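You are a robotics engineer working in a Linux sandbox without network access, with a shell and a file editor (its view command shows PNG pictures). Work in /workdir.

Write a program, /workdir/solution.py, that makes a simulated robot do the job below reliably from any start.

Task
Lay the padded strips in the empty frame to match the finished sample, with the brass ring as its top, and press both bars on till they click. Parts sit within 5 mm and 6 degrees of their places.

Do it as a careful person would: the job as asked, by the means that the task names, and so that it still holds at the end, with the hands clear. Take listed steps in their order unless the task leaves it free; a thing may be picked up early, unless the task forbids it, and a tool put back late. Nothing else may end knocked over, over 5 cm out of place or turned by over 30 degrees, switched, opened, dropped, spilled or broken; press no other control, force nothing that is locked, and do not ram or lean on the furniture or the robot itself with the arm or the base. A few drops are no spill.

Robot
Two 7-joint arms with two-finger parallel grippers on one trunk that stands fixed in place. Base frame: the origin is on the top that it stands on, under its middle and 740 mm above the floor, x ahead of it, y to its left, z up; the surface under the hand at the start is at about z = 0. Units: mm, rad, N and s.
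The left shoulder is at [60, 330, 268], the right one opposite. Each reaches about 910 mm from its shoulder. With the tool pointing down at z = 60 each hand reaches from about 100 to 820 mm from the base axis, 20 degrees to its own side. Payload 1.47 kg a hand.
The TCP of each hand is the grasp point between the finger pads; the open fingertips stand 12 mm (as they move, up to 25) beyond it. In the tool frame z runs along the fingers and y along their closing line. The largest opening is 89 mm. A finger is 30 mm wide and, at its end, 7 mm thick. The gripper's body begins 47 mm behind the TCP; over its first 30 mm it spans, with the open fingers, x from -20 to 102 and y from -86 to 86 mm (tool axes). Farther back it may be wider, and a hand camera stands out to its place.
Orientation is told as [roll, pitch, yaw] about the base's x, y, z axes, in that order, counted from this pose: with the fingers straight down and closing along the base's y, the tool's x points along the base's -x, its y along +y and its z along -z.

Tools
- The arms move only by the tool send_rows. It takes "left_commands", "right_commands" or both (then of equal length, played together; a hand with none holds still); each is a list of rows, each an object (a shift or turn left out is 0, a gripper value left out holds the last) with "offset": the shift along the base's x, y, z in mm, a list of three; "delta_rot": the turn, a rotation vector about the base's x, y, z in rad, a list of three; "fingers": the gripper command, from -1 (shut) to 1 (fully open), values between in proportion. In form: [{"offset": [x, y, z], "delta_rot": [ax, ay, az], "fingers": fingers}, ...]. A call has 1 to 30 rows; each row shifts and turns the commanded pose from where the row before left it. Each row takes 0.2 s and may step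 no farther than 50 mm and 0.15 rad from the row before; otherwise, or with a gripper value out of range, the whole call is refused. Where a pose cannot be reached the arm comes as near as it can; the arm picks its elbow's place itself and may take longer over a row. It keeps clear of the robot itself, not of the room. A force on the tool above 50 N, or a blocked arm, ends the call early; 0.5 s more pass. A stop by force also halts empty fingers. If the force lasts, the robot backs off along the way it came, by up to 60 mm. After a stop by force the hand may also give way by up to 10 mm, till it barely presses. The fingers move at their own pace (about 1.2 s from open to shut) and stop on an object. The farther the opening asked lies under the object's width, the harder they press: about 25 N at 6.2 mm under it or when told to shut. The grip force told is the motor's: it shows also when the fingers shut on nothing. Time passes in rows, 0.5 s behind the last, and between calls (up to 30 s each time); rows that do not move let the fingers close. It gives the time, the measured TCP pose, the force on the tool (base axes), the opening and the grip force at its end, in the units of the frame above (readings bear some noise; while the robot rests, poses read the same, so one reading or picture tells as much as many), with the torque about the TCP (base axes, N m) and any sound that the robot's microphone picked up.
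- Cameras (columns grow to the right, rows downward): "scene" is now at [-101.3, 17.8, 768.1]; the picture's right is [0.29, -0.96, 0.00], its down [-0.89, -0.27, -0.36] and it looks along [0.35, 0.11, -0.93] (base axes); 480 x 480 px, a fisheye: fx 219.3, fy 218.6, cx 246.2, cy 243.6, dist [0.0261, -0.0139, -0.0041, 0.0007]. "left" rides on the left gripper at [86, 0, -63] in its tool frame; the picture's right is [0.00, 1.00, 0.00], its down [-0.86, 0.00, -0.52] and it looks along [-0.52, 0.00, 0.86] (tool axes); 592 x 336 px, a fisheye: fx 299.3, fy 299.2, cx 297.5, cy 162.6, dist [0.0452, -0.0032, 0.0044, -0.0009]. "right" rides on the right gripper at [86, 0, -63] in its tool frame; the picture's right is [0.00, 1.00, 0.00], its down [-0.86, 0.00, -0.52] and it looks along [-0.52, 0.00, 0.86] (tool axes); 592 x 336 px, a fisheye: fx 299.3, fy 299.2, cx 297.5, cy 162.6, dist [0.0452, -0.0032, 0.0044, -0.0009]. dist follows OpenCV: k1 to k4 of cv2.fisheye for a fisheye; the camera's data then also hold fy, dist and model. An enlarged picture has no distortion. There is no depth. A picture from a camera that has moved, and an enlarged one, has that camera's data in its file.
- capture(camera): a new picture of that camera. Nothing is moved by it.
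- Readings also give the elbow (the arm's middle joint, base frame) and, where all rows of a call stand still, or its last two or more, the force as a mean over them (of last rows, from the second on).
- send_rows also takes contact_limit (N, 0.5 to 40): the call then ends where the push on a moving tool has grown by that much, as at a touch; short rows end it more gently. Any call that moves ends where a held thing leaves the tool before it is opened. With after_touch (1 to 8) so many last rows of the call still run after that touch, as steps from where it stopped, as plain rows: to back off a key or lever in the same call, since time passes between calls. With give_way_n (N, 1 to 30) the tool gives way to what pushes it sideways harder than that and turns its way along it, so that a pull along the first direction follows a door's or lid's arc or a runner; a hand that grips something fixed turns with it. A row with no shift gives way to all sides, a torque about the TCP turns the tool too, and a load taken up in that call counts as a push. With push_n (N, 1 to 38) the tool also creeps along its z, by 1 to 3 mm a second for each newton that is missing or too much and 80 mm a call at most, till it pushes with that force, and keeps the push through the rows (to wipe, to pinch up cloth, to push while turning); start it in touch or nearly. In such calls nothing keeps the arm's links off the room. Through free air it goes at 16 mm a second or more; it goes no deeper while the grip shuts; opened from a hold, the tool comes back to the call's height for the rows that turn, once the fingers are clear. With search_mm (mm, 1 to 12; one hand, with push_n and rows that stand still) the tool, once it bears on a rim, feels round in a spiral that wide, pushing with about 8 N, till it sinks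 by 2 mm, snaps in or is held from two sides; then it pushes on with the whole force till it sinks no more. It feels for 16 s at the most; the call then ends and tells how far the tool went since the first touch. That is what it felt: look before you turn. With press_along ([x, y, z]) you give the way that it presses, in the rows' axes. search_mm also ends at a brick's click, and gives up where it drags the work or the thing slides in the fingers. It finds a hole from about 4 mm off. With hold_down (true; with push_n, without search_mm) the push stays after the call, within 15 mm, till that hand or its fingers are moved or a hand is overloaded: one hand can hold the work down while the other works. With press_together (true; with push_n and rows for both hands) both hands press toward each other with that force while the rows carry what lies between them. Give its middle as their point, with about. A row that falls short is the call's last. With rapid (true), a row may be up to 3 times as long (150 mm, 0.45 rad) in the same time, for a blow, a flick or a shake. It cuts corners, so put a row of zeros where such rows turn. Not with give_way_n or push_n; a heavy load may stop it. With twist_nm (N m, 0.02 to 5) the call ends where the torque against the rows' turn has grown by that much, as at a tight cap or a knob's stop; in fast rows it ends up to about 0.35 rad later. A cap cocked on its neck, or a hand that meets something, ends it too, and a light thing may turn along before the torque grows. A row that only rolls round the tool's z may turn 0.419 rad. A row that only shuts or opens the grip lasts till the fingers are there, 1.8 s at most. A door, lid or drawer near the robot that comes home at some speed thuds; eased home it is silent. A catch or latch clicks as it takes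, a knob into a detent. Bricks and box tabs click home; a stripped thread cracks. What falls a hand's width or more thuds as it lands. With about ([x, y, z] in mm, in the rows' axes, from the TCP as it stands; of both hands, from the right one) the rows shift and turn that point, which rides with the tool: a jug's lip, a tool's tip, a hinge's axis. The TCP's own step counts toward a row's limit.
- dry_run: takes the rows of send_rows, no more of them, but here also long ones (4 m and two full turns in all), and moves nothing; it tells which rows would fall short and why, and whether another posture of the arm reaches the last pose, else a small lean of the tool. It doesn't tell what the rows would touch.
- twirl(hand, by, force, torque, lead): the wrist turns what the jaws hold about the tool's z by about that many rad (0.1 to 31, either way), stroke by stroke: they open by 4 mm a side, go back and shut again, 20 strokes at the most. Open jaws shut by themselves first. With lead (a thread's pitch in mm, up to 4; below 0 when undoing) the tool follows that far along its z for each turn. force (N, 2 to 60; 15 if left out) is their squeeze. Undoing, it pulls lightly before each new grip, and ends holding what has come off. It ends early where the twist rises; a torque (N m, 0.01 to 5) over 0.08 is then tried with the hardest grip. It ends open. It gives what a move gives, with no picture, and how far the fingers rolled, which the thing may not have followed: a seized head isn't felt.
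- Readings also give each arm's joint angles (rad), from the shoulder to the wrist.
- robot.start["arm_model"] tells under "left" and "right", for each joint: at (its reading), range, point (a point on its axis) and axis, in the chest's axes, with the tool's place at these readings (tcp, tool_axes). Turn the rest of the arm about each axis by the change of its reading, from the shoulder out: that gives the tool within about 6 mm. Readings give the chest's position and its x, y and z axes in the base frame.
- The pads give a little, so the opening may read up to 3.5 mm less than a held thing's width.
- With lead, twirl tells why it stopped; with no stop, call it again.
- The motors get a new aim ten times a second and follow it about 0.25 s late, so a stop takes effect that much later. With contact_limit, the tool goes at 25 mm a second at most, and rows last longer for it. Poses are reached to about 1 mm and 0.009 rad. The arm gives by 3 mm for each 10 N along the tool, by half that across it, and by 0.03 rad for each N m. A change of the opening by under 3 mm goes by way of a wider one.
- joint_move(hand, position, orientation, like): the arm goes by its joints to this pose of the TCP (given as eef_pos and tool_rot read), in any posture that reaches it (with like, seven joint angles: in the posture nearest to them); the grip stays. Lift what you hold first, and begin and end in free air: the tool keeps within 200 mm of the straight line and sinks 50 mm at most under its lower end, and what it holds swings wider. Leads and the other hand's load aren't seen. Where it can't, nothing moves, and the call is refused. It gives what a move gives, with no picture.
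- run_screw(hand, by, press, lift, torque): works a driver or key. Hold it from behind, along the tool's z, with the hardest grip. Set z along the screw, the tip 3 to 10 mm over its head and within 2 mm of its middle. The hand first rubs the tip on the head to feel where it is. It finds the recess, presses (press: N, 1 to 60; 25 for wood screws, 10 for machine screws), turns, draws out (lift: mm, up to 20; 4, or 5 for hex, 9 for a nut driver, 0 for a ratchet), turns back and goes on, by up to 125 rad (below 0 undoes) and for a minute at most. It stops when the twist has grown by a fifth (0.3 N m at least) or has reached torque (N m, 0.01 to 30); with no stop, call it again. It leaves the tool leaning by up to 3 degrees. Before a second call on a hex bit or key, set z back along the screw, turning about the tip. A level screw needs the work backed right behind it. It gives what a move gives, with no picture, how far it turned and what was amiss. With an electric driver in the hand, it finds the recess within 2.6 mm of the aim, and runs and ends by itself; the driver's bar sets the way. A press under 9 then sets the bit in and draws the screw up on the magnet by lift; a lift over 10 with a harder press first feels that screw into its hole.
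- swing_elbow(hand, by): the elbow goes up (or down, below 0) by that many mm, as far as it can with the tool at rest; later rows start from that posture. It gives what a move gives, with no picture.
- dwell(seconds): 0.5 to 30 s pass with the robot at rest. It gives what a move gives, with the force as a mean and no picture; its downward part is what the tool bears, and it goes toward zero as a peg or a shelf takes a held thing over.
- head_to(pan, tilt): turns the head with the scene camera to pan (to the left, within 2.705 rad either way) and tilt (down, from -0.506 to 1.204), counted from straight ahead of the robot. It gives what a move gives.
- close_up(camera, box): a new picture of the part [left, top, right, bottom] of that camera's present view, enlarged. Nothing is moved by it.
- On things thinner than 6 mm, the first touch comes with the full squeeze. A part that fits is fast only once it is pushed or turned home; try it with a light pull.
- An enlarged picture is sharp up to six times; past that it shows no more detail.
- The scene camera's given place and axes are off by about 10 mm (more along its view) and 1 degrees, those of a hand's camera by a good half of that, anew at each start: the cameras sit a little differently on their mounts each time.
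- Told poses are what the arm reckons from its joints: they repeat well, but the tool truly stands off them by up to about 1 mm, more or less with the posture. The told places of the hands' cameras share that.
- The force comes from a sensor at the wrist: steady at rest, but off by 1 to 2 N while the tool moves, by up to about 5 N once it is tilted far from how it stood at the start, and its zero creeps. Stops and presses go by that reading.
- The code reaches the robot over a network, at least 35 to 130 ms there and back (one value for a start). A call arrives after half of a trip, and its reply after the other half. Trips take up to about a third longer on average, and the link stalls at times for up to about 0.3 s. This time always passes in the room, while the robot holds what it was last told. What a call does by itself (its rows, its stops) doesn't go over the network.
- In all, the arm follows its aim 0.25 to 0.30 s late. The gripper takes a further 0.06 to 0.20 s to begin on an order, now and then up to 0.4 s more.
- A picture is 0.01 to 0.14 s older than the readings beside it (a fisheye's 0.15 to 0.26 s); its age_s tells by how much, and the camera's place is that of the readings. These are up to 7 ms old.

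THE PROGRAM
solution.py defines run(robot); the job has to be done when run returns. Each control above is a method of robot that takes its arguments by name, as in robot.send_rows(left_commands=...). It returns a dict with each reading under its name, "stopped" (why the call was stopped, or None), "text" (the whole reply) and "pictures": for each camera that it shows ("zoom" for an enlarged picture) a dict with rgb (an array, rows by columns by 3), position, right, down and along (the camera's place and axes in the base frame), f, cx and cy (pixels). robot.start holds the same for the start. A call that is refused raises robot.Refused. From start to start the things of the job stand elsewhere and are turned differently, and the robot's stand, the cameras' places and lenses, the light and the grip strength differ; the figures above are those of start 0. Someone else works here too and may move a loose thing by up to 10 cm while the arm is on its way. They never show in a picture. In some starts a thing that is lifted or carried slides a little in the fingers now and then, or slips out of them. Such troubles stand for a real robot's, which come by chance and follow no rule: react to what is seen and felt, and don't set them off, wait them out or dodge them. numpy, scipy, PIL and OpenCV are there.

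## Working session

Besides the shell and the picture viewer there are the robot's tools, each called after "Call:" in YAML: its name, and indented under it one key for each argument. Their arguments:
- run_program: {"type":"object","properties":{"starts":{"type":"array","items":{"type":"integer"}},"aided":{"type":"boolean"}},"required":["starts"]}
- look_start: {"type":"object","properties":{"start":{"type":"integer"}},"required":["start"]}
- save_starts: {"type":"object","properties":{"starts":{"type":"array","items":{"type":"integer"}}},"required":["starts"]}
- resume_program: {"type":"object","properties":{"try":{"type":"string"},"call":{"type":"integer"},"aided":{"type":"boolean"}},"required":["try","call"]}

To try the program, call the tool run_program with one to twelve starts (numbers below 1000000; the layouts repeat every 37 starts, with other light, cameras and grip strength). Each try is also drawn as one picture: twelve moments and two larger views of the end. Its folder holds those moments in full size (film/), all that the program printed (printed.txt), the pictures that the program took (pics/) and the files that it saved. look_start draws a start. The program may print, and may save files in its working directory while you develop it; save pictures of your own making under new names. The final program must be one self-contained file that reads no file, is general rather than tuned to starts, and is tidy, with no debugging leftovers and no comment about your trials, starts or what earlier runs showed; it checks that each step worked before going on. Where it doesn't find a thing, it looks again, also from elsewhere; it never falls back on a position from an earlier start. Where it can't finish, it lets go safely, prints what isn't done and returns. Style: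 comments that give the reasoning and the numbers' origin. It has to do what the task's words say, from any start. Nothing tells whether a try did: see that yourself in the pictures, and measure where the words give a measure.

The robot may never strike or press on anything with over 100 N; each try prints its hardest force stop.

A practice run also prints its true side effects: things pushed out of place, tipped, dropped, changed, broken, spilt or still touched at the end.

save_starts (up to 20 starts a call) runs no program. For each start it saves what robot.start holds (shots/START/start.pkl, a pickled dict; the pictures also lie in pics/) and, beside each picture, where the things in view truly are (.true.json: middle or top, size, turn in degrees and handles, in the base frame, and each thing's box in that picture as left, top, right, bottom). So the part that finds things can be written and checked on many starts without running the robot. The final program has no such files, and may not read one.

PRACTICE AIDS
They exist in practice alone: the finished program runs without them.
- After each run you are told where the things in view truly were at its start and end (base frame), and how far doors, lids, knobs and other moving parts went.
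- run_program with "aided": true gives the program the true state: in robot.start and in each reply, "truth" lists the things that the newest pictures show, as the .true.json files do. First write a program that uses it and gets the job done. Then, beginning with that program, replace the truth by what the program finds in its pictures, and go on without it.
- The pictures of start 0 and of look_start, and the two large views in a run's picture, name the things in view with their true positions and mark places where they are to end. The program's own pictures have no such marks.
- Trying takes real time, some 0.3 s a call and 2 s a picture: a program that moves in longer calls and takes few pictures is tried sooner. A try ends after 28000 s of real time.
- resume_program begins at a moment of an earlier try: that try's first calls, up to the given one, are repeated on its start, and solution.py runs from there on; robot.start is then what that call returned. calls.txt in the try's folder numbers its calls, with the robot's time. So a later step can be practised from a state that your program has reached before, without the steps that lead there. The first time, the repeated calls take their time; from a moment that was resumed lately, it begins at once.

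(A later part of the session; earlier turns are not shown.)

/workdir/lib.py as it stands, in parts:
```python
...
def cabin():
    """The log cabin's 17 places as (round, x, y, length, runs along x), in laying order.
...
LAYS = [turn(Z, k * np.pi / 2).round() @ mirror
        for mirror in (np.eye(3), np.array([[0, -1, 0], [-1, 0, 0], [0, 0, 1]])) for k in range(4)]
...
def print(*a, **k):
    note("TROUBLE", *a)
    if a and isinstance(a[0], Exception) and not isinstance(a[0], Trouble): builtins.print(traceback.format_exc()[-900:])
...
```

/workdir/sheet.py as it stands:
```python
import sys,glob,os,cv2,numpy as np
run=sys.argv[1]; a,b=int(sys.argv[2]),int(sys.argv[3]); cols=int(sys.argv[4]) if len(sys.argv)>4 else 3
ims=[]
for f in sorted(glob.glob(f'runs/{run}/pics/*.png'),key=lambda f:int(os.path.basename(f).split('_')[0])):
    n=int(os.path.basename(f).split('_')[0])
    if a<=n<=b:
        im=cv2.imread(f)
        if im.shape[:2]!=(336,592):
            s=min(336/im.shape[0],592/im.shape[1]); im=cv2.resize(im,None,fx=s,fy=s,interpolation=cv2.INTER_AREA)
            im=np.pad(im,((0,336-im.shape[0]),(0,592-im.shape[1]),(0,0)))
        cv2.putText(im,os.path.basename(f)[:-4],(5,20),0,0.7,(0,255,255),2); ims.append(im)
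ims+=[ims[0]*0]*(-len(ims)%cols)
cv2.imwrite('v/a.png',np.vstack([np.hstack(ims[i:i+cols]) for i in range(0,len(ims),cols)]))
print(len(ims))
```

Call:
run_program:
  starts: [231,232,233,234,235,236,237,238,239,240,241,242]

```text
start 231: the program ran to its end; ended at 919 s after 649 calls; force stops 0; side effects: none; picture: runs/046_start231/film.png
truly, at the start (base frame, mm): patchwork frame middle [347.0, -171.0, 11.0], turned -94.0 degrees; long padded strip middle [245.0, 152.0, 17.0], turned -90.0 degrees; short padded strip middle [96.0, -167.0, 9.0], turned -113.0 degrees; short padded strip middle [397.0, 11.0, 17.0], turned -31.0 degrees; short padded strip middle [621.0, 97.0, 9.0], turned 150.0 degrees; long padded strip middle [325.0, 147.0, 17.0], turned 106.0 degrees; short padded strip middle [562.0, -9.0, 9.0], turned 82.0 degrees; short padded strip middle [389.0, 182.0, 17.0], turned -90.0 degrees; long padded strip middle [122.0, 50.0, 9.0], turned -106.0 degrees; short padded strip middle [437.0, 152.0, 17.0], turned -90.0 degrees; padded square middle [630.0, 174.0, 9.0], turned 8.0 degrees; short padded strip middle [248.0, -437.0, 17.0], turned -89.0 degrees; long padded strip middle [156.0, -443.0, 9.0], turned -12.0 degrees; long padded strip middle [131.0, -562.0, 9.0], turned 101.0 degrees; short padded strip middle [579.0, -386.0, 9.0], turned 77.0 degrees; long padded strip middle [303.0, -666.0, 14.0], turned 109.0 degrees
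truly, at the end (base frame, mm): patchwork frame middle [346.0, -171.0, 11.0], turned -94.0 degrees; long padded strip middle [416.0, -176.0, 15.0], turned -94.0 degrees; short padded strip middle [328.0, -197.0, 15.0], turned 176.0 degrees; short padded strip middle [325.0, -237.0, 15.0], turned -4.0 degrees; short padded strip middle [323.0, -124.0, 15.0], turned 176.0 degrees; long padded strip middle [243.0, -175.0, 15.0], turned 86.0 degrees; short padded strip middle [322.0, -144.0, 15.0], turned -4.0 degrees; short padded strip middle [325.0, -105.0, 15.0], turned 176.0 degrees; long padded strip middle [283.0, -177.0, 15.0], turned -94.0 degrees; short padded strip middle [324.0, -257.0, 15.0], turned 176.0 degrees; padded square middle [329.0, -171.0, 15.0], turned -4.0 degrees; short padded strip middle [326.0, -84.0, 15.0], turned -4.0 degrees; long padded strip middle [303.0, -180.0, 15.0], turned 86.0 degrees; long padded strip middle [395.0, -175.0, 15.0], turned -94.0 degrees; short padded strip middle [327.0, -217.0, 15.0], turned 176.0 degrees; long padded strip middle [264.0, -177.0, 15.0], turned -94.0 degrees
All strips are laid and both bars are on.

start 232: the program ran to its end; ended at 902 s after 650 calls; force stops 0; side effects: none; picture: runs/046_start232/film.png
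truly, at the start (base frame, mm): patchwork frame middle [383.0, -165.0, 11.0], turned -88.0 degrees; long padded strip middle [299.0, 31.0, 17.0], turned -7.0 degrees; short padded strip middle [289.0, 211.0, 17.0], turned 86.0 degrees; short padded strip middle [274.0, 276.0, 9.0], turned 180.0 degrees; short padded strip middle [139.0, 47.0, 9.0], turned -75.0 degrees; long padded strip middle [341.0, 162.0, 17.0], turned -90.0 degrees; short padded strip middle [667.0, 6.0, 9.0], turned -43.0 degrees; short padded strip middle [389.0, 182.0, 17.0], turned -90.0 degrees; long padded strip middle [570.0, 191.0, 9.0], turned -13.0 degrees; short padded strip middle [437.0, 152.0, 17.0], turned -90.0 degrees; padded square middle [110.0, -81.0, 9.0], turned -128.0 degrees; short padded strip middle [217.0, -409.0, 16.0], turned 103.0 degrees; long padded strip middle [151.0, -583.0, 9.0], turned 138.0 degrees; long padded strip middle [207.0, -147.0, 9.0], turned 87.0 degrees; short padded strip middle [45.0, -452.0, 9.0], turned -48.0 degrees; long padded strip middle [459.0, -339.0, 17.0], turned 152.0 degrees
truly, at the end (base frame, mm): patchwork frame middle [383.0, -165.0, 11.0], turned -88.0 degrees; long padded strip middle [454.0, -162.0, 15.0], turned -88.0 degrees; short padded strip middle [368.0, -193.0, 15.0], turned 2.0 degrees; short padded strip middle [370.0, -232.0, 15.0], turned 2.0 degrees; short padded strip middle [356.0, -121.0, 15.0], turned -178.0 degrees; long padded strip middle [281.0, -179.0, 15.0], turned -88.0 degrees; short padded strip middle [355.0, -141.0, 15.0], turned 2.0 degrees; short padded strip middle [354.0, -101.0, 15.0], turned -178.0 degrees; long padded strip middle [321.0, -178.0, 15.0], turned -88.0 degrees; short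 padded strip middle [370.0, -252.0, 15.0], turned -178.0 degrees; padded square middle [367.0, -166.0, 15.0], turned -178.0 degrees; short padded strip middle [354.0, -80.0, 15.0], turned -178.0 degrees; long padded strip middle [341.0, -177.0, 15.0], turned -88.0 degrees; long padded strip middle [433.0, -164.0, 15.0], turned 92.0 degrees; short padded strip middle [368.0, -213.0, 15.0], turned 2.0 degrees; long padded strip middle [301.0, -178.0, 15.0], turned 92.0 degrees
the cream piece of 92 mm isn't where it seemed to be
what was taken for the cream piece of 92 mm is the cream piece of 72 mm
All strips are laid and both bars are on.

start 233: the program ran to its end; ended at 904 s after 635 calls; force stops 0; side effects: none; picture: runs/046_start233/film.png
truly, at the start (base frame, mm): patchwork frame middle [366.0, 130.0, 11.0], turned -90.0 degrees; long padded strip middle [247.0, 540.0, 17.0], turned 116.0 degrees; short padded strip middle [244.0, 356.0, 17.0], turned 55.0 degrees; short padded strip middle [142.0, 408.0, 9.0], turned 14.0 degrees; short padded strip middle [300.0, 301.0, 17.0], turned 87.0 degrees; long padded strip middle [341.0, 462.0, 17.0], turned -90.0 degrees; short padded strip middle [180.0, 56.0, 9.0], turned 113.0 degrees; short padded strip middle [389.0, 482.0, 17.0], turned -90.0 degrees; long padded strip middle [427.0, 329.0, 17.0], turned 153.0 degrees; short padded strip middle [599.0, 414.0, 9.0], turned 134.0 degrees; padded square middle [201.0, 229.0, 9.0], turned 114.0 degrees; short padded strip middle [181.0, -188.0, 14.0], turned 149.0 degrees; long padded strip middle [240.0, -342.0, 10.0], turned 35.0 degrees; long padded strip middle [563.0, -44.0, 14.0], turned 157.0 degrees; short padded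 strip middle [293.0, -160.0, 17.0], turned -75.0 degrees; long padded strip middle [386.0, -103.0, 17.0], turned -89.0 degrees
truly, at the end (base frame, mm): patchwork frame middle [365.0, 130.0, 11.0], turned -90.0 degrees; long padded strip middle [436.0, 131.0, 15.0], turned 91.0 degrees; short padded strip middle [350.0, 63.0, 15.0], turned 0.0 degrees; short padded strip middle [339.0, 175.0, 15.0], turned -180.0 degrees; long padded strip middle [263.0, 119.0, 15.0], turned -90.0 degrees; short padded strip middle [339.0, 154.0, 15.0], turned -180.0 degrees; short padded strip middle [339.0, 196.0, 15.0], turned -179.0 degrees; long padded strip middle [302.0, 118.0, 15.0], turned 91.0 degrees; short padded strip middle [349.0, 43.0, 15.0], turned -180.0 degrees; padded square middle [348.0, 128.0, 15.0], turned 90.0 degrees; short padded strip middle [339.0, 216.0, 15.0], turned -179.0 degrees; long padded strip middle [322.0, 118.0, 15.0], turned 90.0 degrees; long padded strip middle [415.0, 130.0, 15.0], turned 90.0 degrees; short padded strip middle [350.0, 83.0, 15.0], turned 1.0 degrees; long padded strip middle [283.0, 119.0, 15.0], turned -90.0 degrees; long padded strip middle [395.0, 130.0, 15.0], turned -90.0 degrees
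the fingers shut to 18.0 mm on the yellow piece of 52 mm
the fingers shut to 0.0 mm on the blue piece of 132 mm
All strips are laid and both bars are on.

start 234: the program ran to its end; ended at 956 s after 660 calls; force stops 0; side effects: none; picture: runs/046_start234/film.png
truly, at the start (base frame, mm): patchwork frame middle [365.0, 228.0, 11.0], turned -91.0 degrees; long padded strip middle [245.0, 552.0, 17.0], turned -90.0 degrees; short padded strip middle [188.0, 316.0, 9.0], turned 137.0 degrees; short padded strip middle [293.0, 582.0, 17.0], turned -90.0 degrees; short padded strip middle [174.0, 508.0, 9.0], turned -27.0 degrees; long padded strip middle [341.0, 562.0, 17.0], turned -90.0 degrees; short padded strip middle [367.0, 393.0, 17.0], turned 176.0 degrees; short padded strip middle [379.0, 543.0, 17.0], turned 90.0 degrees; long padded strip middle [169.0, 588.0, 9.0], turned 32.0 degrees; short padded strip middle [437.0, 552.0, 17.0], turned -90.0 degrees; padded square middle [429.0, 394.0, 17.0], turned 153.0 degrees; short padded strip middle [135.0, 152.0, 9.0], turned 146.0 degrees; long padded strip middle [116.0, 31.0, 9.0], turned -124.0 degrees; long padded strip middle [418.0, -251.0, 9.0], turned -162.0 degrees; short padded strip middle [379.0, -90.0, 17.0], turned 153.0 degrees; long padded strip middle [134.0, -88.0, 9.0], turned 125.0 degrees
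truly, at the end (base frame, mm): patchwork frame middle [365.0, 228.0, 11.0], turned -91.0 degrees; long padded strip middle [436.0, 226.0, 15.0], turned -91.0 degrees; short padded strip middle [347.0, 162.0, 15.0], turned 179.0 degrees; short padded strip middle [339.0, 274.0, 15.0], turned -1.0 degrees; long padded strip middle [262.0, 220.0, 15.0], turned -91.0 degrees; short padded strip middle [338.0, 254.0, 15.0], turned 179.0 degrees; short padded strip middle [340.0, 294.0, 15.0], turned -1.0 degrees; long padded strip middle [302.0, 220.0, 15.0], turned -91.0 degrees; short padded strip middle [346.0, 142.0, 15.0], turned 179.0 degrees; padded square middle [348.0, 227.0, 15.0], turned 89.0 degrees; short padded strip middle [341.0, 315.0, 15.0], turned -1.0 degrees; long padded strip middle [322.0, 219.0, 15.0], turned -91.0 degrees; long padded strip middle [415.0, 227.0, 15.0], turned -91.0 degrees; short padded strip middle [347.0, 181.0, 15.0], turned 179.0 degrees; long padded strip middle [282.0, 219.0, 15.0], turned -91.0 degrees; long padded strip middle [394.0, 227.0, 15.0], turned -91.0 degrees
the views of the pink piece of 112 mm don't agree
All strips are laid and both bars are on.

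start 235: the program ran to its end; ended at 1156 s after 771 calls; force stops 0; side effects: none; picture: runs/046_start235/film.png
truly, at the start (base frame, mm): patchwork frame middle [353.0, -275.0, 11.0], turned -89.0 degrees; long padded strip middle [237.0, 95.0, 17.0], turned -101.0 degrees; short padded strip middle [177.0, 57.0, 9.0], turned 72.0 degrees; short padded strip middle [293.0, 82.0, 17.0], turned -90.0 degrees; short padded strip middle [293.0, -52.0, 17.0], turned -90.0 degrees; long padded strip middle [335.0, -36.0, 17.0], turned 86.0 degrees; short padded strip middle [139.0, -194.0, 9.0], turned -109.0 degrees; short padded strip middle [389.0, 82.0, 17.0], turned -90.0 degrees; long padded strip middle [389.0, -62.0, 17.0], turned -90.0 degrees; short padded strip middle [561.0, 5.0, 9.0], turned 88.0 degrees; padded square middle [439.0, 154.0, 17.0], turned 59.0 degrees; short padded strip middle [270.0, -603.0, 17.0], turned 0.0 degrees; long padded strip middle [274.0, -718.0, 15.0], turned 123.0 degrees; long padded strip middle [393.0, -589.0, 17.0], turned 93.0 degrees; short padded strip middle [146.0, -464.0, 9.0], turned -159.0 degrees; long padded strip middle [117.0, -587.0, 9.0], turned 78.0 degrees
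truly, at the end (base frame, mm): patchwork frame middle [353.0, -276.0, 11.0], turned -89.0 degrees; long padded strip middle [423.0, -275.0, 15.0], turned -89.0 degrees; short padded strip middle [337.0, -303.0, 15.0], turned 1.0 degrees; short padded strip middle [337.0, -343.0, 15.0], turned -179.0 degrees; short padded strip middle [326.0, -231.0, 15.0], turned -179.0 degrees; long padded strip middle [251.0, -287.0, 15.0], turned -89.0 degrees; short padded strip middle [326.0, -251.0, 15.0], turned -180.0 degrees; short padded strip middle [326.0, -211.0, 15.0], turned 1.0 degrees; long padded strip middle [290.0, -287.0, 15.0], turned -89.0 degrees; short padded strip middle [337.0, -362.0, 15.0], turned 1.0 degrees; padded square middle [336.0, -276.0, 15.0], turned 91.0 degrees; short padded strip middle [326.0, -190.0, 15.0], turned -179.0 degrees; long padded strip middle [310.0, -287.0, 15.0], turned -90.0 degrees; long padded strip middle [402.0, -276.0, 15.0], turned 90.0 degrees; short padded strip middle [337.0, -323.0, 15.0], turned -179.0 degrees; long padded strip middle [271.0, -287.0, 15.0], turned -89.0 degrees
the white piece of 172 mm met something 26.8 mm too high
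the teal piece of 192 mm doesn't lie flat in its place: its top is off by 3.8 mm
the fingers shut to 18.7 mm on the teal piece of 192 mm
the teal piece of 192 mm doesn't lie flat in its place: its top is off by 3.7 mm
All strips are laid and both bars are on.

start 236: the program ran to its end; ended at 1020 s after 705 calls; force stops 0; side effects: none; picture: runs/046_start236/film.png
truly, at the start (base frame, mm): patchwork frame middle [366.0, 230.0, 11.0], turned -90.0 degrees; long padded strip middle [195.0, 547.0, 15.0], turned 136.0 degrees; short padded strip middle [192.0, 345.0, 9.0], turned -98.0 degrees; short padded strip middle [293.0, 582.0, 17.0], turned -90.0 degrees; short padded strip middle [241.0, 437.0, 17.0], turned 6.0 degrees; long padded strip middle [341.0, 562.0, 17.0], turned -90.0 degrees; short padded strip middle [255.0, 361.0, 10.0], turned -179.0 degrees; short padded strip middle [389.0, 582.0, 17.0], turned -90.0 degrees; long padded strip middle [402.0, 407.0, 17.0], turned -90.0 degrees; short padded strip middle [437.0, 552.0, 17.0], turned -90.0 degrees; padded square middle [349.0, 436.0, 17.0], turned 175.0 degrees; short padded strip middle [272.0, -49.0, 17.0], turned -83.0 degrees; long padded strip middle [355.0, -12.0, 17.0], turned 102.0 degrees; long padded strip middle [174.0, 141.0, 9.0], turned -83.0 degrees; short padded strip middle [162.0, -70.0, 9.0], turned -160.0 degrees; long padded strip middle [118.0, -187.0, 9.0], turned -3.0 degrees
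truly, at the end (base frame, mm): patchwork frame middle [365.0, 229.0, 11.0], turned -90.0 degrees; long padded strip middle [435.0, 229.0, 15.0], turned 90.0 degrees; short padded strip middle [349.0, 162.0, 15.0], turned -180.0 degrees; short padded strip middle [339.0, 274.0, 15.0], turned 0.0 degrees; long padded strip middle [263.0, 218.0, 15.0], turned 90.0 degrees; short padded strip middle [338.0, 254.0, 15.0], turned 0.0 degrees; short padded strip middle [339.0, 294.0, 15.0], turned 0.0 degrees; long padded strip middle [303.0, 217.0, 15.0], turned -89.0 degrees; short padded strip middle [350.0, 142.0, 15.0], turned -180.0 degrees; padded square middle [348.0, 228.0, 15.0], turned 91.0 degrees; short padded strip middle [339.0, 315.0, 15.0], turned 0.0 degrees; long padded strip middle [323.0, 218.0, 15.0], turned 90.0 degrees; long padded strip middle [415.0, 228.0, 15.0], turned -90.0 degrees; short padded strip middle [349.0, 182.0, 15.0], turned -180.0 degrees; long padded strip middle [283.0, 218.0, 15.0], turned -90.0 degrees; long padded strip middle [395.0, 228.0, 15.0], turned -90.0 degrees
All strips are laid and both bars are on.

start 237: the program ran to its end; ended at 1230 s after 840 calls; force stops 0; side effects: none; picture: runs/046_start237/film.png
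truly, at the start (base frame, mm): patchwork frame middle [366.0, 180.0, 11.0], turned -90.0 degrees; long padded strip middle [234.0, 506.0, 17.0], turned -90.0 degrees; short padded strip middle [170.0, 270.0, 9.0], turned -120.0 degrees; short padded strip middle [282.0, 536.0, 17.0], turned -90.0 degrees; short padded strip middle [664.0, 437.0, 9.0], turned -14.0 degrees; long padded strip middle [155.0, 425.0, 9.0], turned 79.0 degrees; short padded strip middle [231.0, 664.0, 9.0], turned -136.0 degrees; short padded strip middle [378.0, 536.0, 17.0], turned -90.0 degrees; long padded strip middle [382.0, 352.0, 17.0], turned 9.0 degrees; short padded strip middle [426.0, 506.0, 17.0], turned -90.0 degrees; padded square middle [157.0, 176.0, 9.0], turned 63.0 degrees; short padded strip middle [189.0, -202.0, 14.0], turned -30.0 degrees; long padded strip middle [147.0, 72.0, 9.0], turned -118.0 degrees; long padded strip middle [385.0, -64.0, 17.0], turned -91.0 degrees; short padded strip middle [353.0, -208.0, 17.0], turned 122.0 degrees; long padded strip middle [254.0, -72.0, 17.0], turned -71.0 degrees
truly, at the end (base frame, mm): patchwork frame middle [366.0, 180.0, 11.0], turned -90.0 degrees; long padded strip middle [436.0, 180.0, 15.0], turned -90.0 degrees; short padded strip middle [350.0, 113.0, 15.0], turned 180.0 degrees; short padded strip middle [340.0, 225.0, 15.0], turned -180.0 degrees; long padded strip middle [265.0, 169.0, 15.0], turned 90.0 degrees; short padded strip middle [340.0, 205.0, 15.0], turned 0.0 degrees; short padded strip middle [341.0, 245.0, 15.0], turned -180.0 degrees; long padded strip middle [304.0, 168.0, 15.0], turned -90.0 degrees; short padded strip middle [350.0, 93.0, 15.0], turned 180.0 degrees; padded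 square middle [350.0, 179.0, 15.0], turned 90.0 degrees; short padded strip middle [341.0, 266.0, 15.0], turned 0.0 degrees; long padded strip middle [324.0, 169.0, 15.0], turned -90.0 degrees; long padded strip middle [416.0, 179.0, 15.0], turned -90.0 degrees; short padded strip middle [351.0, 133.0, 15.0], turned -180.0 degrees; long padded strip middle [284.0, 169.0, 15.0], turned -90.0 degrees; long padded strip middle [396.0, 179.0, 15.0], turned -90.0 degrees
the views of the white piece of 172 mm don't agree
what was taken for the white piece of 172 mm is 122 mm long
what was taken for the white piece of 172 mm is the white piece of 152 mm
what was taken for the white piece of 172 mm is the white piece of 152 mm
the white piece of 172 mm isn't where it seemed to be
the white piece of 172 mm is nowhere to be seen
the white piece of 172 mm is nowhere to be seen
the white piece of 172 mm is nowhere to be seen
what was taken for the white piece of 172 mm is 111 mm long
All strips are laid and both bars are on.

start 238: the program ran to its end; ended at 1052 s after 744 calls; force stops 0; side effects: none; picture: runs/046_start238/film.png
truly, at the start (base frame, mm): patchwork frame middle [366.0, 80.0, 11.0], turned -90.0 degrees; long padded strip middle [169.0, 385.0, 9.0], turned 86.0 degrees; short padded strip middle [202.0, 38.0, 9.0], turned -113.0 degrees; short padded strip middle [302.0, 436.0, 17.0], turned -103.0 degrees; short padded strip middle [303.0, 309.0, 17.0], turned -110.0 degrees; long padded strip middle [371.0, 440.0, 17.0], turned -89.0 degrees; short padded strip middle [581.0, 215.0, 9.0], turned -174.0 degrees; short padded strip middle [419.0, 461.0, 17.0], turned -89.0 degrees; long padded strip middle [423.0, 317.0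, 17.0], turned -89.0 degrees; short padded strip middle [468.0, 432.0, 17.0], turned -89.0 degrees; padded square middle [194.0, 231.0, 9.0], turned -172.0 degrees; short padded strip middle [402.0, -163.0, 17.0], turned 103.0 degrees; long padded strip middle [378.0, -321.0, 17.0], turned 119.0 degrees; long padded strip middle [154.0, -414.0, 9.0], turned 12.0 degrees; short padded strip middle [300.0, -388.0, 13.0], turned 73.0 degrees; long padded strip middle [212.0, -121.0, 16.0], turned -131.0 degrees
truly, at the end (base frame, mm): patchwork frame middle [366.0, 80.0, 11.0], turned -90.0 degrees; long padded strip middle [437.0, 80.0, 15.0], turned 90.0 degrees; short padded strip middle [351.0, 54.0, 15.0], turned 179.0 degrees; short padded strip middle [350.0, 14.0, 15.0], turned -180.0 degrees; short padded strip middle [340.0, 125.0, 15.0], turned 180.0 degrees; long padded strip middle [264.0, 70.0, 15.0], turned -90.0 degrees; short padded strip middle [341.0, 105.0, 15.0], turned 180.0 degrees; short padded strip middle [341.0, 145.0, 15.0], turned -180.0 degrees; long padded strip middle [304.0, 69.0, 15.0], turned -90.0 degrees; short padded strip middle [350.0, -7.0, 15.0], turned 180.0 degrees; padded square middle [349.0, 79.0, 15.0], turned 180.0 degrees; short padded strip middle [340.0, 166.0, 15.0], turned 180.0 degrees; long padded strip middle [324.0, 70.0, 15.0], turned 90.0 degrees; long padded strip middle [416.0, 80.0, 15.0], turned 90.0 degrees; short padded strip middle [350.0, 33.0, 15.0], turned -180.0 degrees; long padded strip middle [284.0, 69.0, 15.0], turned -90.0 degrees
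the fingers shut to 18.0 mm on the green piece of 72 mm
the orange piece of 92 mm slipped out of the fingers
the right arm was stopped: stopped (right hand): the held thing left the tool; the commanded pose is now the measured one
All strips are laid and both bars are on.

start 239: the program ran to its end; ended at 1168 s after 771 calls; force stops 0; side effects: none; picture: runs/046_start239/film.png
truly, at the start (base frame, mm): patchwork frame middle [367.0, -170.0, 11.0], turned -90.0 degrees; long padded strip middle [247.0, 206.0, 17.0], turned 92.0 degrees; short padded strip middle [433.0, 124.0, 17.0], turned 164.0 degrees; short padded strip middle [161.0, 145.0, 9.0], turned 172.0 degrees; short padded strip middle [139.0, -74.0, 9.0], turned 65.0 degrees; long padded strip middle [323.0, 242.0, 17.0], turned 91.0 degrees; short padded strip middle [142.0, 95.0, 9.0], turned 13.0 degrees; short padded strip middle [389.0, 182.0, 17.0], turned -90.0 degrees; long padded strip middle [437.0, -45.0, 10.0], turned -178.0 degrees; short padded strip middle [597.0, 96.0, 9.0], turned -121.0 degrees; padded square middle [436.0, 188.0, 17.0], turned -8.0 degrees; short padded strip middle [245.0, -418.0, 17.0], turned -90.0 degrees; long padded strip middle [186.0, -232.0, 9.0], turned 179.0 degrees; long padded strip middle [237.0, -661.0, 9.0], turned 22.0 degrees; short padded strip middle [293.0, -552.0, 17.0], turned -90.0 degrees; long padded strip middle [618.0, -369.0, 9.0], turned 113.0 degrees
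truly, at the end (base frame, mm): patchwork frame middle [366.0, -170.0, 11.0], turned -90.0 degrees; long padded strip middle [437.0, -170.0, 15.0], turned 91.0 degrees; short padded strip middle [350.0, -198.0, 15.0], turned -180.0 degrees; short padded strip middle [350.0, -237.0, 15.0], turned -180.0 degrees; short padded strip middle [340.0, -126.0, 15.0], turned 0.0 degrees; long padded strip middle [264.0, -181.0, 15.0], turned 90.0 degrees; short padded strip middle [339.0, -146.0, 15.0], turned 0.0 degrees; short padded strip middle [340.0, -105.0, 15.0], turned -180.0 degrees; long padded strip middle [304.0, -182.0, 15.0], turned 91.0 degrees; short padded strip middle [350.0, -257.0, 15.0], turned -180.0 degrees; padded square middle [350.0, -172.0, 15.0], turned -90.0 degrees; short padded strip middle [340.0, -85.0, 15.0], turned -180.0 degrees; long padded strip middle [324.0, -181.0, 15.0], turned -90.0 degrees; long padded strip middle [416.0, -171.0, 15.0], turned 90.0 degrees; short padded strip middle [351.0, -218.0, 15.0], turned 0.0 degrees; long padded strip middle [284.0, -182.0, 15.0], turned 90.0 degrees
the fingers shut to 18.1 mm on the cream piece of 92 mm
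the fingers shut to 0.0 mm on the yellow piece of 32 mm
the teal piece of 192 mm doesn't lie flat in its place: its top is off by 3.7 mm
the fingers shut to 18.8 mm on the teal piece of 192 mm
the fingers didn't get down beside the teal piece of 192 mm
All strips are laid and both bars are on.

start 240: the program ran to its end; ended at 999 s after 720 calls; force stops 0; side effects: none; picture: runs/046_start240/film.png
truly, at the start (base frame, mm): patchwork frame middle [361.0, -265.0, 11.0], turned -88.0 degrees; long padded strip middle [296.0, 106.0, 17.0], turned -93.0 degrees; short padded strip middle [297.0, -113.0, 17.0], turned 65.0 degrees; short padded strip middle [592.0, 28.0, 9.0], turned -55.0 degrees; short padded strip middle [587.0, -108.0, 9.0], turned -168.0 degrees; long padded strip middle [236.0, -32.0, 17.0], turned -98.0 degrees; short padded strip middle [125.0, -142.0, 9.0], turned -31.0 degrees; short padded strip middle [371.0, 164.0, 17.0], turned -95.0 degrees; long padded strip middle [158.0, 20.0, 9.0], turned -129.0 degrees; short padded strip middle [437.0, 52.0, 17.0], turned -90.0 degrees; padded square middle [369.0, -24.0, 17.0], turned -57.0 degrees; short padded strip middle [190.0, -547.0, 15.0], turned 145.0 degrees; long padded strip middle [395.0, -686.0, 17.0], turned -42.0 degrees; long padded strip middle [178.0, -331.0, 9.0], turned -76.0 degrees; short padded strip middle [135.0, -653.0, 9.0], turned -30.0 degrees; long padded strip middle [391.0, -519.0, 17.0], turned -91.0 degrees
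truly, at the end (base frame, mm): patchwork frame middle [361.0, -265.0, 11.0], turned -88.0 degrees; long padded strip middle [431.0, -262.0, 15.0], turned -88.0 degrees; short padded strip middle [346.0, -293.0, 15.0], turned 2.0 degrees; short padded strip middle [348.0, -333.0, 15.0], turned -178.0 degrees; short padded strip middle [333.0, -221.0, 15.0], turned 2.0 degrees; long padded strip middle [260.0, -280.0, 15.0], turned -88.0 degrees; short padded strip middle [334.0, -241.0, 15.0], turned 3.0 degrees; short padded strip middle [332.0, -201.0, 15.0], turned -178.0 degrees; long padded strip middle [299.0, -278.0, 15.0], turned 92.0 degrees; short padded strip middle [348.0, -352.0, 15.0], turned -178.0 degrees; padded square middle [345.0, -266.0, 15.0], turned -88.0 degrees; short padded strip middle [331.0, -180.0, 15.0], turned -178.0 degrees; long padded strip middle [319.0, -278.0, 15.0], turned 92.0 degrees; long padded strip middle [411.0, -264.0, 15.0], turned 93.0 degrees; short padded strip middle [346.0, -313.0, 15.0], turned -178.0 degrees; long padded strip middle [279.0, -279.0, 15.0], turned -88.0 degrees
the right arm fell short: None
the right arm fell short: None
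All strips are laid and both bars are on.

start 241: the program ran to its end; ended at 1060 s after 753 calls; force stops 0; side effects: none; picture: runs/046_start241/film.png
truly, at the start (base frame, mm): patchwork frame middle [370.0, -179.0, 11.0], turned -89.0 degrees; long padded strip middle [245.0, 152.0, 17.0], turned -90.0 degrees; short padded strip middle [132.0, -67.0, 9.0], turned 28.0 degrees; short padded strip middle [292.0, 235.0, 17.0], turned 78.0 degrees; short padded strip middle [102.0, -141.0, 9.0], turned 168.0 degrees; long padded strip middle [341.0, 162.0, 17.0], turned -90.0 degrees; short padded strip middle [83.0, 159.0, 9.0], turned 164.0 degrees; short padded strip middle [419.0, 192.0, 17.0], turned -75.0 degrees; long padded strip middle [409.0, 18.0, 17.0], turned -111.0 degrees; short padded strip middle [605.0, 161.0, 9.0], turned -48.0 degrees; padded square middle [49.0, 98.0, 9.0], turned 128.0 degrees; short padded strip middle [195.0, -461.0, 14.0], turned 4.0 degrees; long padded strip middle [160.0, -546.0, 9.0], turned -101.0 degrees; long padded strip middle [591.0, -390.0, 13.0], turned 170.0 degrees; short padded strip middle [330.0, -550.0, 17.0], turned 124.0 degrees; long padded strip middle [320.0, -395.0, 17.0], turned -101.0 degrees
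truly, at the end (base frame, mm): patchwork frame middle [301.0, -188.0, 11.0], turned -89.0 degrees; long padded strip middle [371.0, -187.0, 15.0], turned -89.0 degrees; short padded strip middle [284.0, -215.0, 15.0], turned 1.0 degrees; short padded strip middle [285.0, -255.0, 15.0], turned 1.0 degrees; short padded strip middle [274.0, -143.0, 15.0], turned -179.0 degrees; long padded strip middle [199.0, -200.0, 15.0], turned -89.0 degrees; short padded strip middle [275.0, -164.0, 15.0], turned -179.0 degrees; short padded strip middle [274.0, -123.0, 15.0], turned -179.0 degrees; long padded strip middle [238.0, -199.0, 15.0], turned -89.0 degrees; short padded strip middle [285.0, -275.0, 15.0], turned -179.0 degrees; padded square middle [285.0, -190.0, 15.0], turned 0.0 degrees; short padded strip middle [274.0, -103.0, 15.0], turned -179.0 degrees; long padded strip middle [258.0, -200.0, 15.0], turned -89.0 degrees; long padded strip middle [350.0, -188.0, 15.0], turned -89.0 degrees; short padded strip middle [285.0, -235.0, 15.0], turned 1.0 degrees; long padded strip middle [219.0, -200.0, 15.0], turned -89.0 degrees
a bar slipped out of the fingers
the right arm fell short: stopped in row 5 (right hand): the held thing left the tool; the commanded pose is now the measured one
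All strips are laid and both bars are on.

start 242: the program ran to its end; ended at 1036 s after 696 calls; force stops 0; side effects: none; picture: runs/046_start242/film.png
truly, at the start (base frame, mm): patchwork frame middle [395.0, 30.0, 11.0], turned 2.0 degrees; long padded strip middle [219.0, 115.0, 9.0], turned 98.0 degrees; short padded strip middle [101.0, 125.0, 9.0], turned 59.0 degrees; short padded strip middle [293.0, 382.0, 17.0], turned -90.0 degrees; short padded strip middle [429.0, 239.0, 17.0], turned -62.0 degrees; long padded strip middle [341.0, 362.0, 17.0], turned -90.0 degrees; short padded strip middle [432.0, 388.0, 17.0], turned -71.0 degrees; short padded strip middle [389.0, 382.0, 17.0], turned -90.0 degrees; long padded strip middle [208.0, 387.0, 15.0], turned 143.0 degrees; short padded strip middle [581.0, 293.0, 9.0], turned 92.0 degrees; padded square middle [207.0, 292.0, 13.0], turned -114.0 degrees; short padded strip middle [186.0, -177.0, 14.0], turned -133.0 degrees; long padded strip middle [406.0, -291.0, 17.0], turned -30.0 degrees; long padded strip middle [293.0, -208.0, 17.0], turned -90.0 degrees; short padded strip middle [388.0, -373.0, 17.0], turned -163.0 degrees; long padded strip middle [341.0, -188.0, 17.0], turned -90.0 degrees
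truly, at the end (base frame, mm): patchwork frame middle [367.0, 30.0, 11.0], turned 2.0 degrees; long padded strip middle [364.0, 99.0, 15.0], turned -178.0 degrees; short padded strip middle [434.0, 16.0, 15.0], turned -88.0 degrees; short padded strip middle [323.0, 1.0, 15.0], turned -88.0 degrees; long padded strip middle [381.0, -72.0, 15.0], turned -178.0 degrees; short padded strip middle [343.0, 2.0, 15.0], turned -88.0 degrees; short padded strip middle [303.0, 1.0, 15.0], turned -88.0 degrees; long padded strip middle [380.0, -32.0, 15.0], turned -178.0 degrees; short padded strip middle [454.0, 17.0, 15.0], turned 92.0 degrees; padded square middle [368.0, 13.0, 15.0], turned -178.0 degrees; short padded strip middle [282.0, 0.0, 15.0], turned -87.0 degrees; long padded strip middle [379.0, -12.0, 15.0], turned 2.0 degrees; long padded strip middle [366.0, 79.0, 15.0], turned 2.0 degrees; short padded strip middle [415.0, 16.0, 15.0], turned -88.0 degrees; long padded strip middle [381.0, -52.0, 15.0], turned 2.0 degrees; long padded strip middle [367.0, 59.0, 15.0], turned -177.0 degrees
what was taken for the cream piece of 92 mm is the cream piece of 72 mm
the right arm fell short: stopped in row 7 (right hand): the held thing left the tool; the commanded pose is now the measured one
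the views of the cream piece of 72 mm don't agree
the views of the cream piece of 72 mm don't agree
the views of the cream piece of 72 mm don't agree
All strips are laid and both bars are on.
```

```bash
cd /workdir && cat ends.py && python3 ends.py 046
```

```text
import sys,glob,os,cv2,numpy as np
ims=[]
for run in sorted(glob.glob(f'runs/{sys.argv[1]}_start*')):
    f=sorted(glob.glob(run+'/film/*.png'))[-1]
    im=cv2.imread(f)
    # crop round the most saturated area
    hsv=cv2.cvtColor(im,cv2.COLOR_BGR2HSV).astype(np.float32)
    m=((hsv[...,1]>90)&((hsv[...,0]>35)&(hsv[...,0]<135))&(hsv[...,2]>40)).astype(np.float32)
    y,x=np.unravel_index(cv2.GaussianBlur(m,(0,0),30).argmax(),m.shape)
    s=im.shape[0]//7
    c=np.pad(im,((s,s),(s,s),(0,0)))[y:y+2*s,x:x+2*s]
    c=cv2.resize(c,(440,440),interpolation=cv2.INTER_CUBIC)
    cv2.putText(c,run.split('start')[1],(5,25),0,0.9,(0,255,255),2); ims.append(c)
print(im.shape)
ims+=[ims[0]*0]*(-len(ims)%4)
cv2.imwrite('v/a.png',np.vstack([np.hstack(ims[i:i+4]) for i in range(0,len(ims),4)]))
(400, 640, 3)
```

View /workdir/v/a.png

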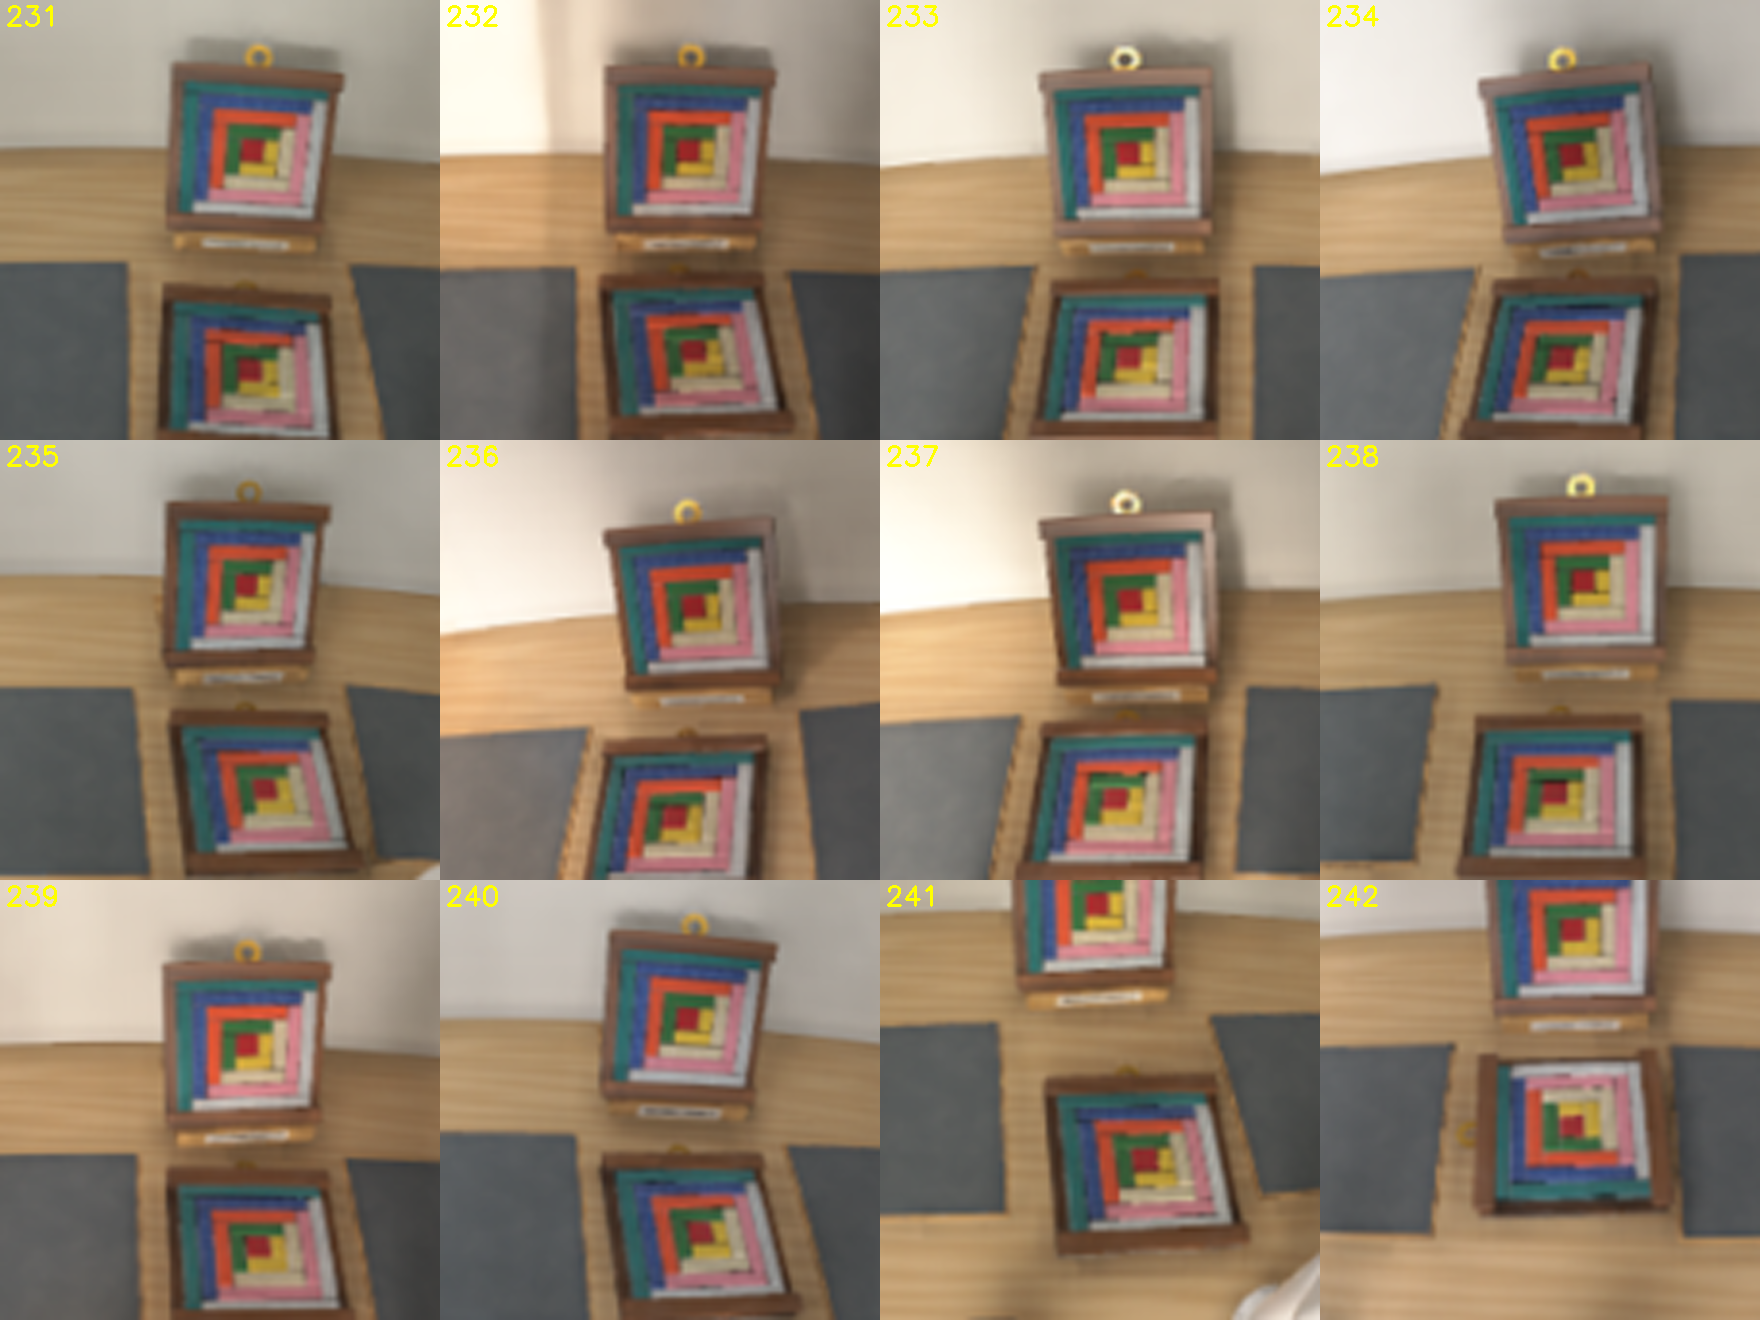

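View /workdir/runs/046_start242/film.png

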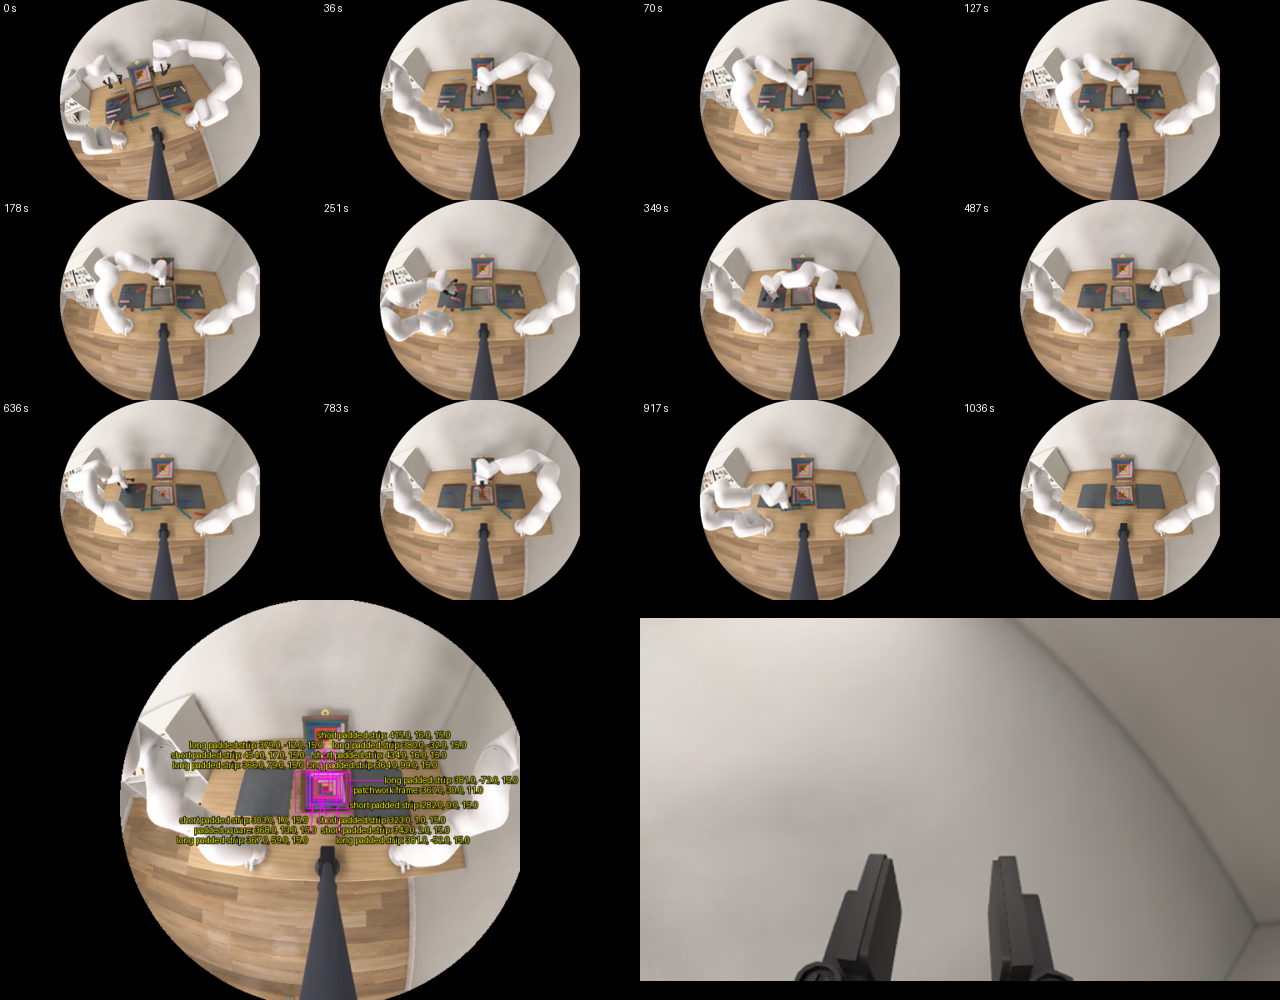

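```bash
cd /workdir && ls runs/046_start237 | head; cat > k9.py <<'E'
import numpy as np
from lib import cabin
E={231:"346 -171 -94|416 -176 -94;328 -197 176;325 -237 -4;323 -124 176;243 -175 86;322 -144 -4;325 -105 176;283 -177 -94;324 -257 176;329 -171 -4;326 -84 -4;303 -180 86;395 -175 -94;327 -217 176;264 -177 -94",
232:"383 -165 -88|454 -162 -88;368 -193 2;370 -232 2;356 -121 -178;281 -179 -88;355 -141 2;354 -101 -178;321 -178 -88;370 -252 -178;367 -166 -178;354 -80 -178;341 -177 -88;433 -164 92;368 -213 2;301 -178 92",
233:"365 130 -90|436 131 91;350 63 0;339 175 -180;263 119 -90;339 154 -180;339 196 -179;302 118 91;349 43 -180;348 128 90;339 216 -179;322 118 90;415 130 90;350 83 1;283 119 -90;395 130 -90",
234:"365 228 -91|436 226 -91;347 162 179;339 274 -1;262 220 -91;338 254 179;340 294 -1;302 220 -91;346 142 179;348 227 89;341 315 -1;322 219 -91;415 227 -91;347 181 179;282 219 -91;394 227 -91",
235:"353 -276 -89|423 -275 -89;337 -303 1;337 -343 -179;326 -231 -179;251 -287 -89;326 -251 -180;326 -211 1;290 -287 -89;337 -362 1;336 -276 91;326 -190 -179;310 -287 -90;402 -276 90;337 -323 -179;271 -287 -89",
236:"365 229 -90|435 229 90;349 162 -180;339 274 0;263 218 90;338 254 0;339 294 0;303 217 -89;350 142 -180;348 228 91;339 315 0;323 218 90;415 228 -90;349 182 -180;283 218 -90;395 228 -90",
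237:"366 180 -90|436 180 -90;350 113 180;340 225 -180;265 169 90;340 205 0;341 245 -180;304 168 -90;350 93 180;350 179 90;341 266 0;324 169 -90;416 179 -90;351 133 -180;284 169 -90;396 179 -90",
238:"366 80 -90|437 80 90;351 54 179;350 14 -180;340 125 180;264 70 -90;341 105 180;341 145 -180;304 69 -90;350 -7 180;349 79 180;340 166 180;324 70 90;416 80 90;350 33 -180;284 69 -90",
239:"366 -170 -90|437 -170 91;350 -198 -180;350 -237 -180;340 -126 0;264 -181 90;339 -146 0;340 -105 -180;304 -182 91;350 -257 -180;350 -172 -90;340 -85 -180;324 -181 -90;416 -171 90;351 -218 0;284 -182 90",
240:"361 -265 -88|431 -262 -88;346 -293 2;348 -333 -178;333 -221 2;260 -280 -88;334 -241 3;332 -201 -178;299 -278 92;348 -352 -178;345 -266 -88;331 -180 -178;319 -278 92;411 -264 93;346 -313 -178;279 -279 -88",
241:"301 -188 -89|371 -187 -89;284 -215 1;285 -255 1;274 -143 -179;199 -200 -89;275 -164 -179;274 -123 -179;238 -199 -89;285 -275 -179;285 -190 0;274 -103 -179;258 -200 -89;350 -188 -89;285 -235 1;219 -200 -89",
242:"367 30 2|364 99 -178;434 16 -88;323 1 -88;381 -72 -178;343 2 -88;303 1 -88;380 -32 -178;454 17 92;368 13 -178;282 0 -87;379 -12 2;366 79 2;415 16 -88;381 -52 -178;367 59 -177"}
from lib import LAYS
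for k,s in E.items():
    f,ps=s.split('|'); x,y,a=map(float,f.split()); P=np.array([p.split() for p in ps.split(';')],float)
    c,sn=np.cos(np.radians(a)),np.sin(np.radians(a)); R=np.array([[c,-sn],[sn,c]])
    L=(P[:,:2]-(x,y))@R+(0,15.5)
    best=min((max(np.linalg.norm(np.array([(lay@(u,v,0))[:2] for _,u,v,_,_ in cabin()])-l,axis=1).min() for l in L),i) for i,lay in enumerate(LAYS))
    print(k,'worst %.1f mm'%best[0],'lay',best[1],'worst turn',np.abs((P[:,2]-a+45)%90-45).max())
E
python3 k9.py
```

```text
calls.txt
film
film.png
pics
printed.txt
solution.py
231 worst 2.1 mm lay 0 worst turn 0.0
232 worst 1.9 mm lay 0 worst turn 0.0
233 worst 2.5 mm lay 0 worst turn 1.0
234 worst 2.1 mm lay 0 worst turn 0.0
235 worst 2.0 mm lay 0 worst turn 1.0
236 worst 2.1 mm lay 0 worst turn 1.0
237 worst 2.1 mm lay 0 worst turn 0.0
238 worst 1.8 mm lay 0 worst turn 1.0
239 worst 2.5 mm lay 0 worst turn 1.0
240 worst 1.9 mm lay 0 worst turn 1.0
241 worst 2.1 mm lay 0 worst turn 1.0
242 worst 2.2 mm lay 0 worst turn 1.0
```

```bash
cd /workdir && ls runs/046_start237/pics | grep png | head -70 | tr '\n' ' '; python3 sheet.py 046_start237 64 135 4
```

```text
000_left.png 000_right.png 000_scene.png 006_scene.png 007_zoom.png 008_zoom.png 009_zoom.png 010_zoom.png 015_right.png 018_right.png 022_right.png 025_right.png 029_right.png 043_left.png 046_left.png 050_left.png 053_left.png 057_left.png 067_zoom.png 068_zoom.png 069_zoom.png 072_zoom.png 073_zoom.png 074_zoom.png 075_zoom.png 076_zoom.png 077_zoom.png 082_left.png 086_left.png 090_left.png 094_left.png 099_left.png 104_left.png 108_left.png 111_zoom.png 112_zoom.png 113_zoom.png 118_left.png 122_left.png 125_left.png 130_left.png 134_left.png 137_zoom.png 138_zoom.png 139_zoom.png 144_left.png 147_left.png 151_left.png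 154_left.png 157_left.png 161_left.png 164_zoom.png 165_zoom.png 166_zoom.png 171_left.png 174_left.png 179_left.png 182_left.png 185_left.png 189_zoom.png 190_zoom.png 191_zoom.png 194_right.png 198_right.png 201_right.png 205_right.png 211_left.png 215_zoom.png 216_zoom.png 217_zoom.png 24
```

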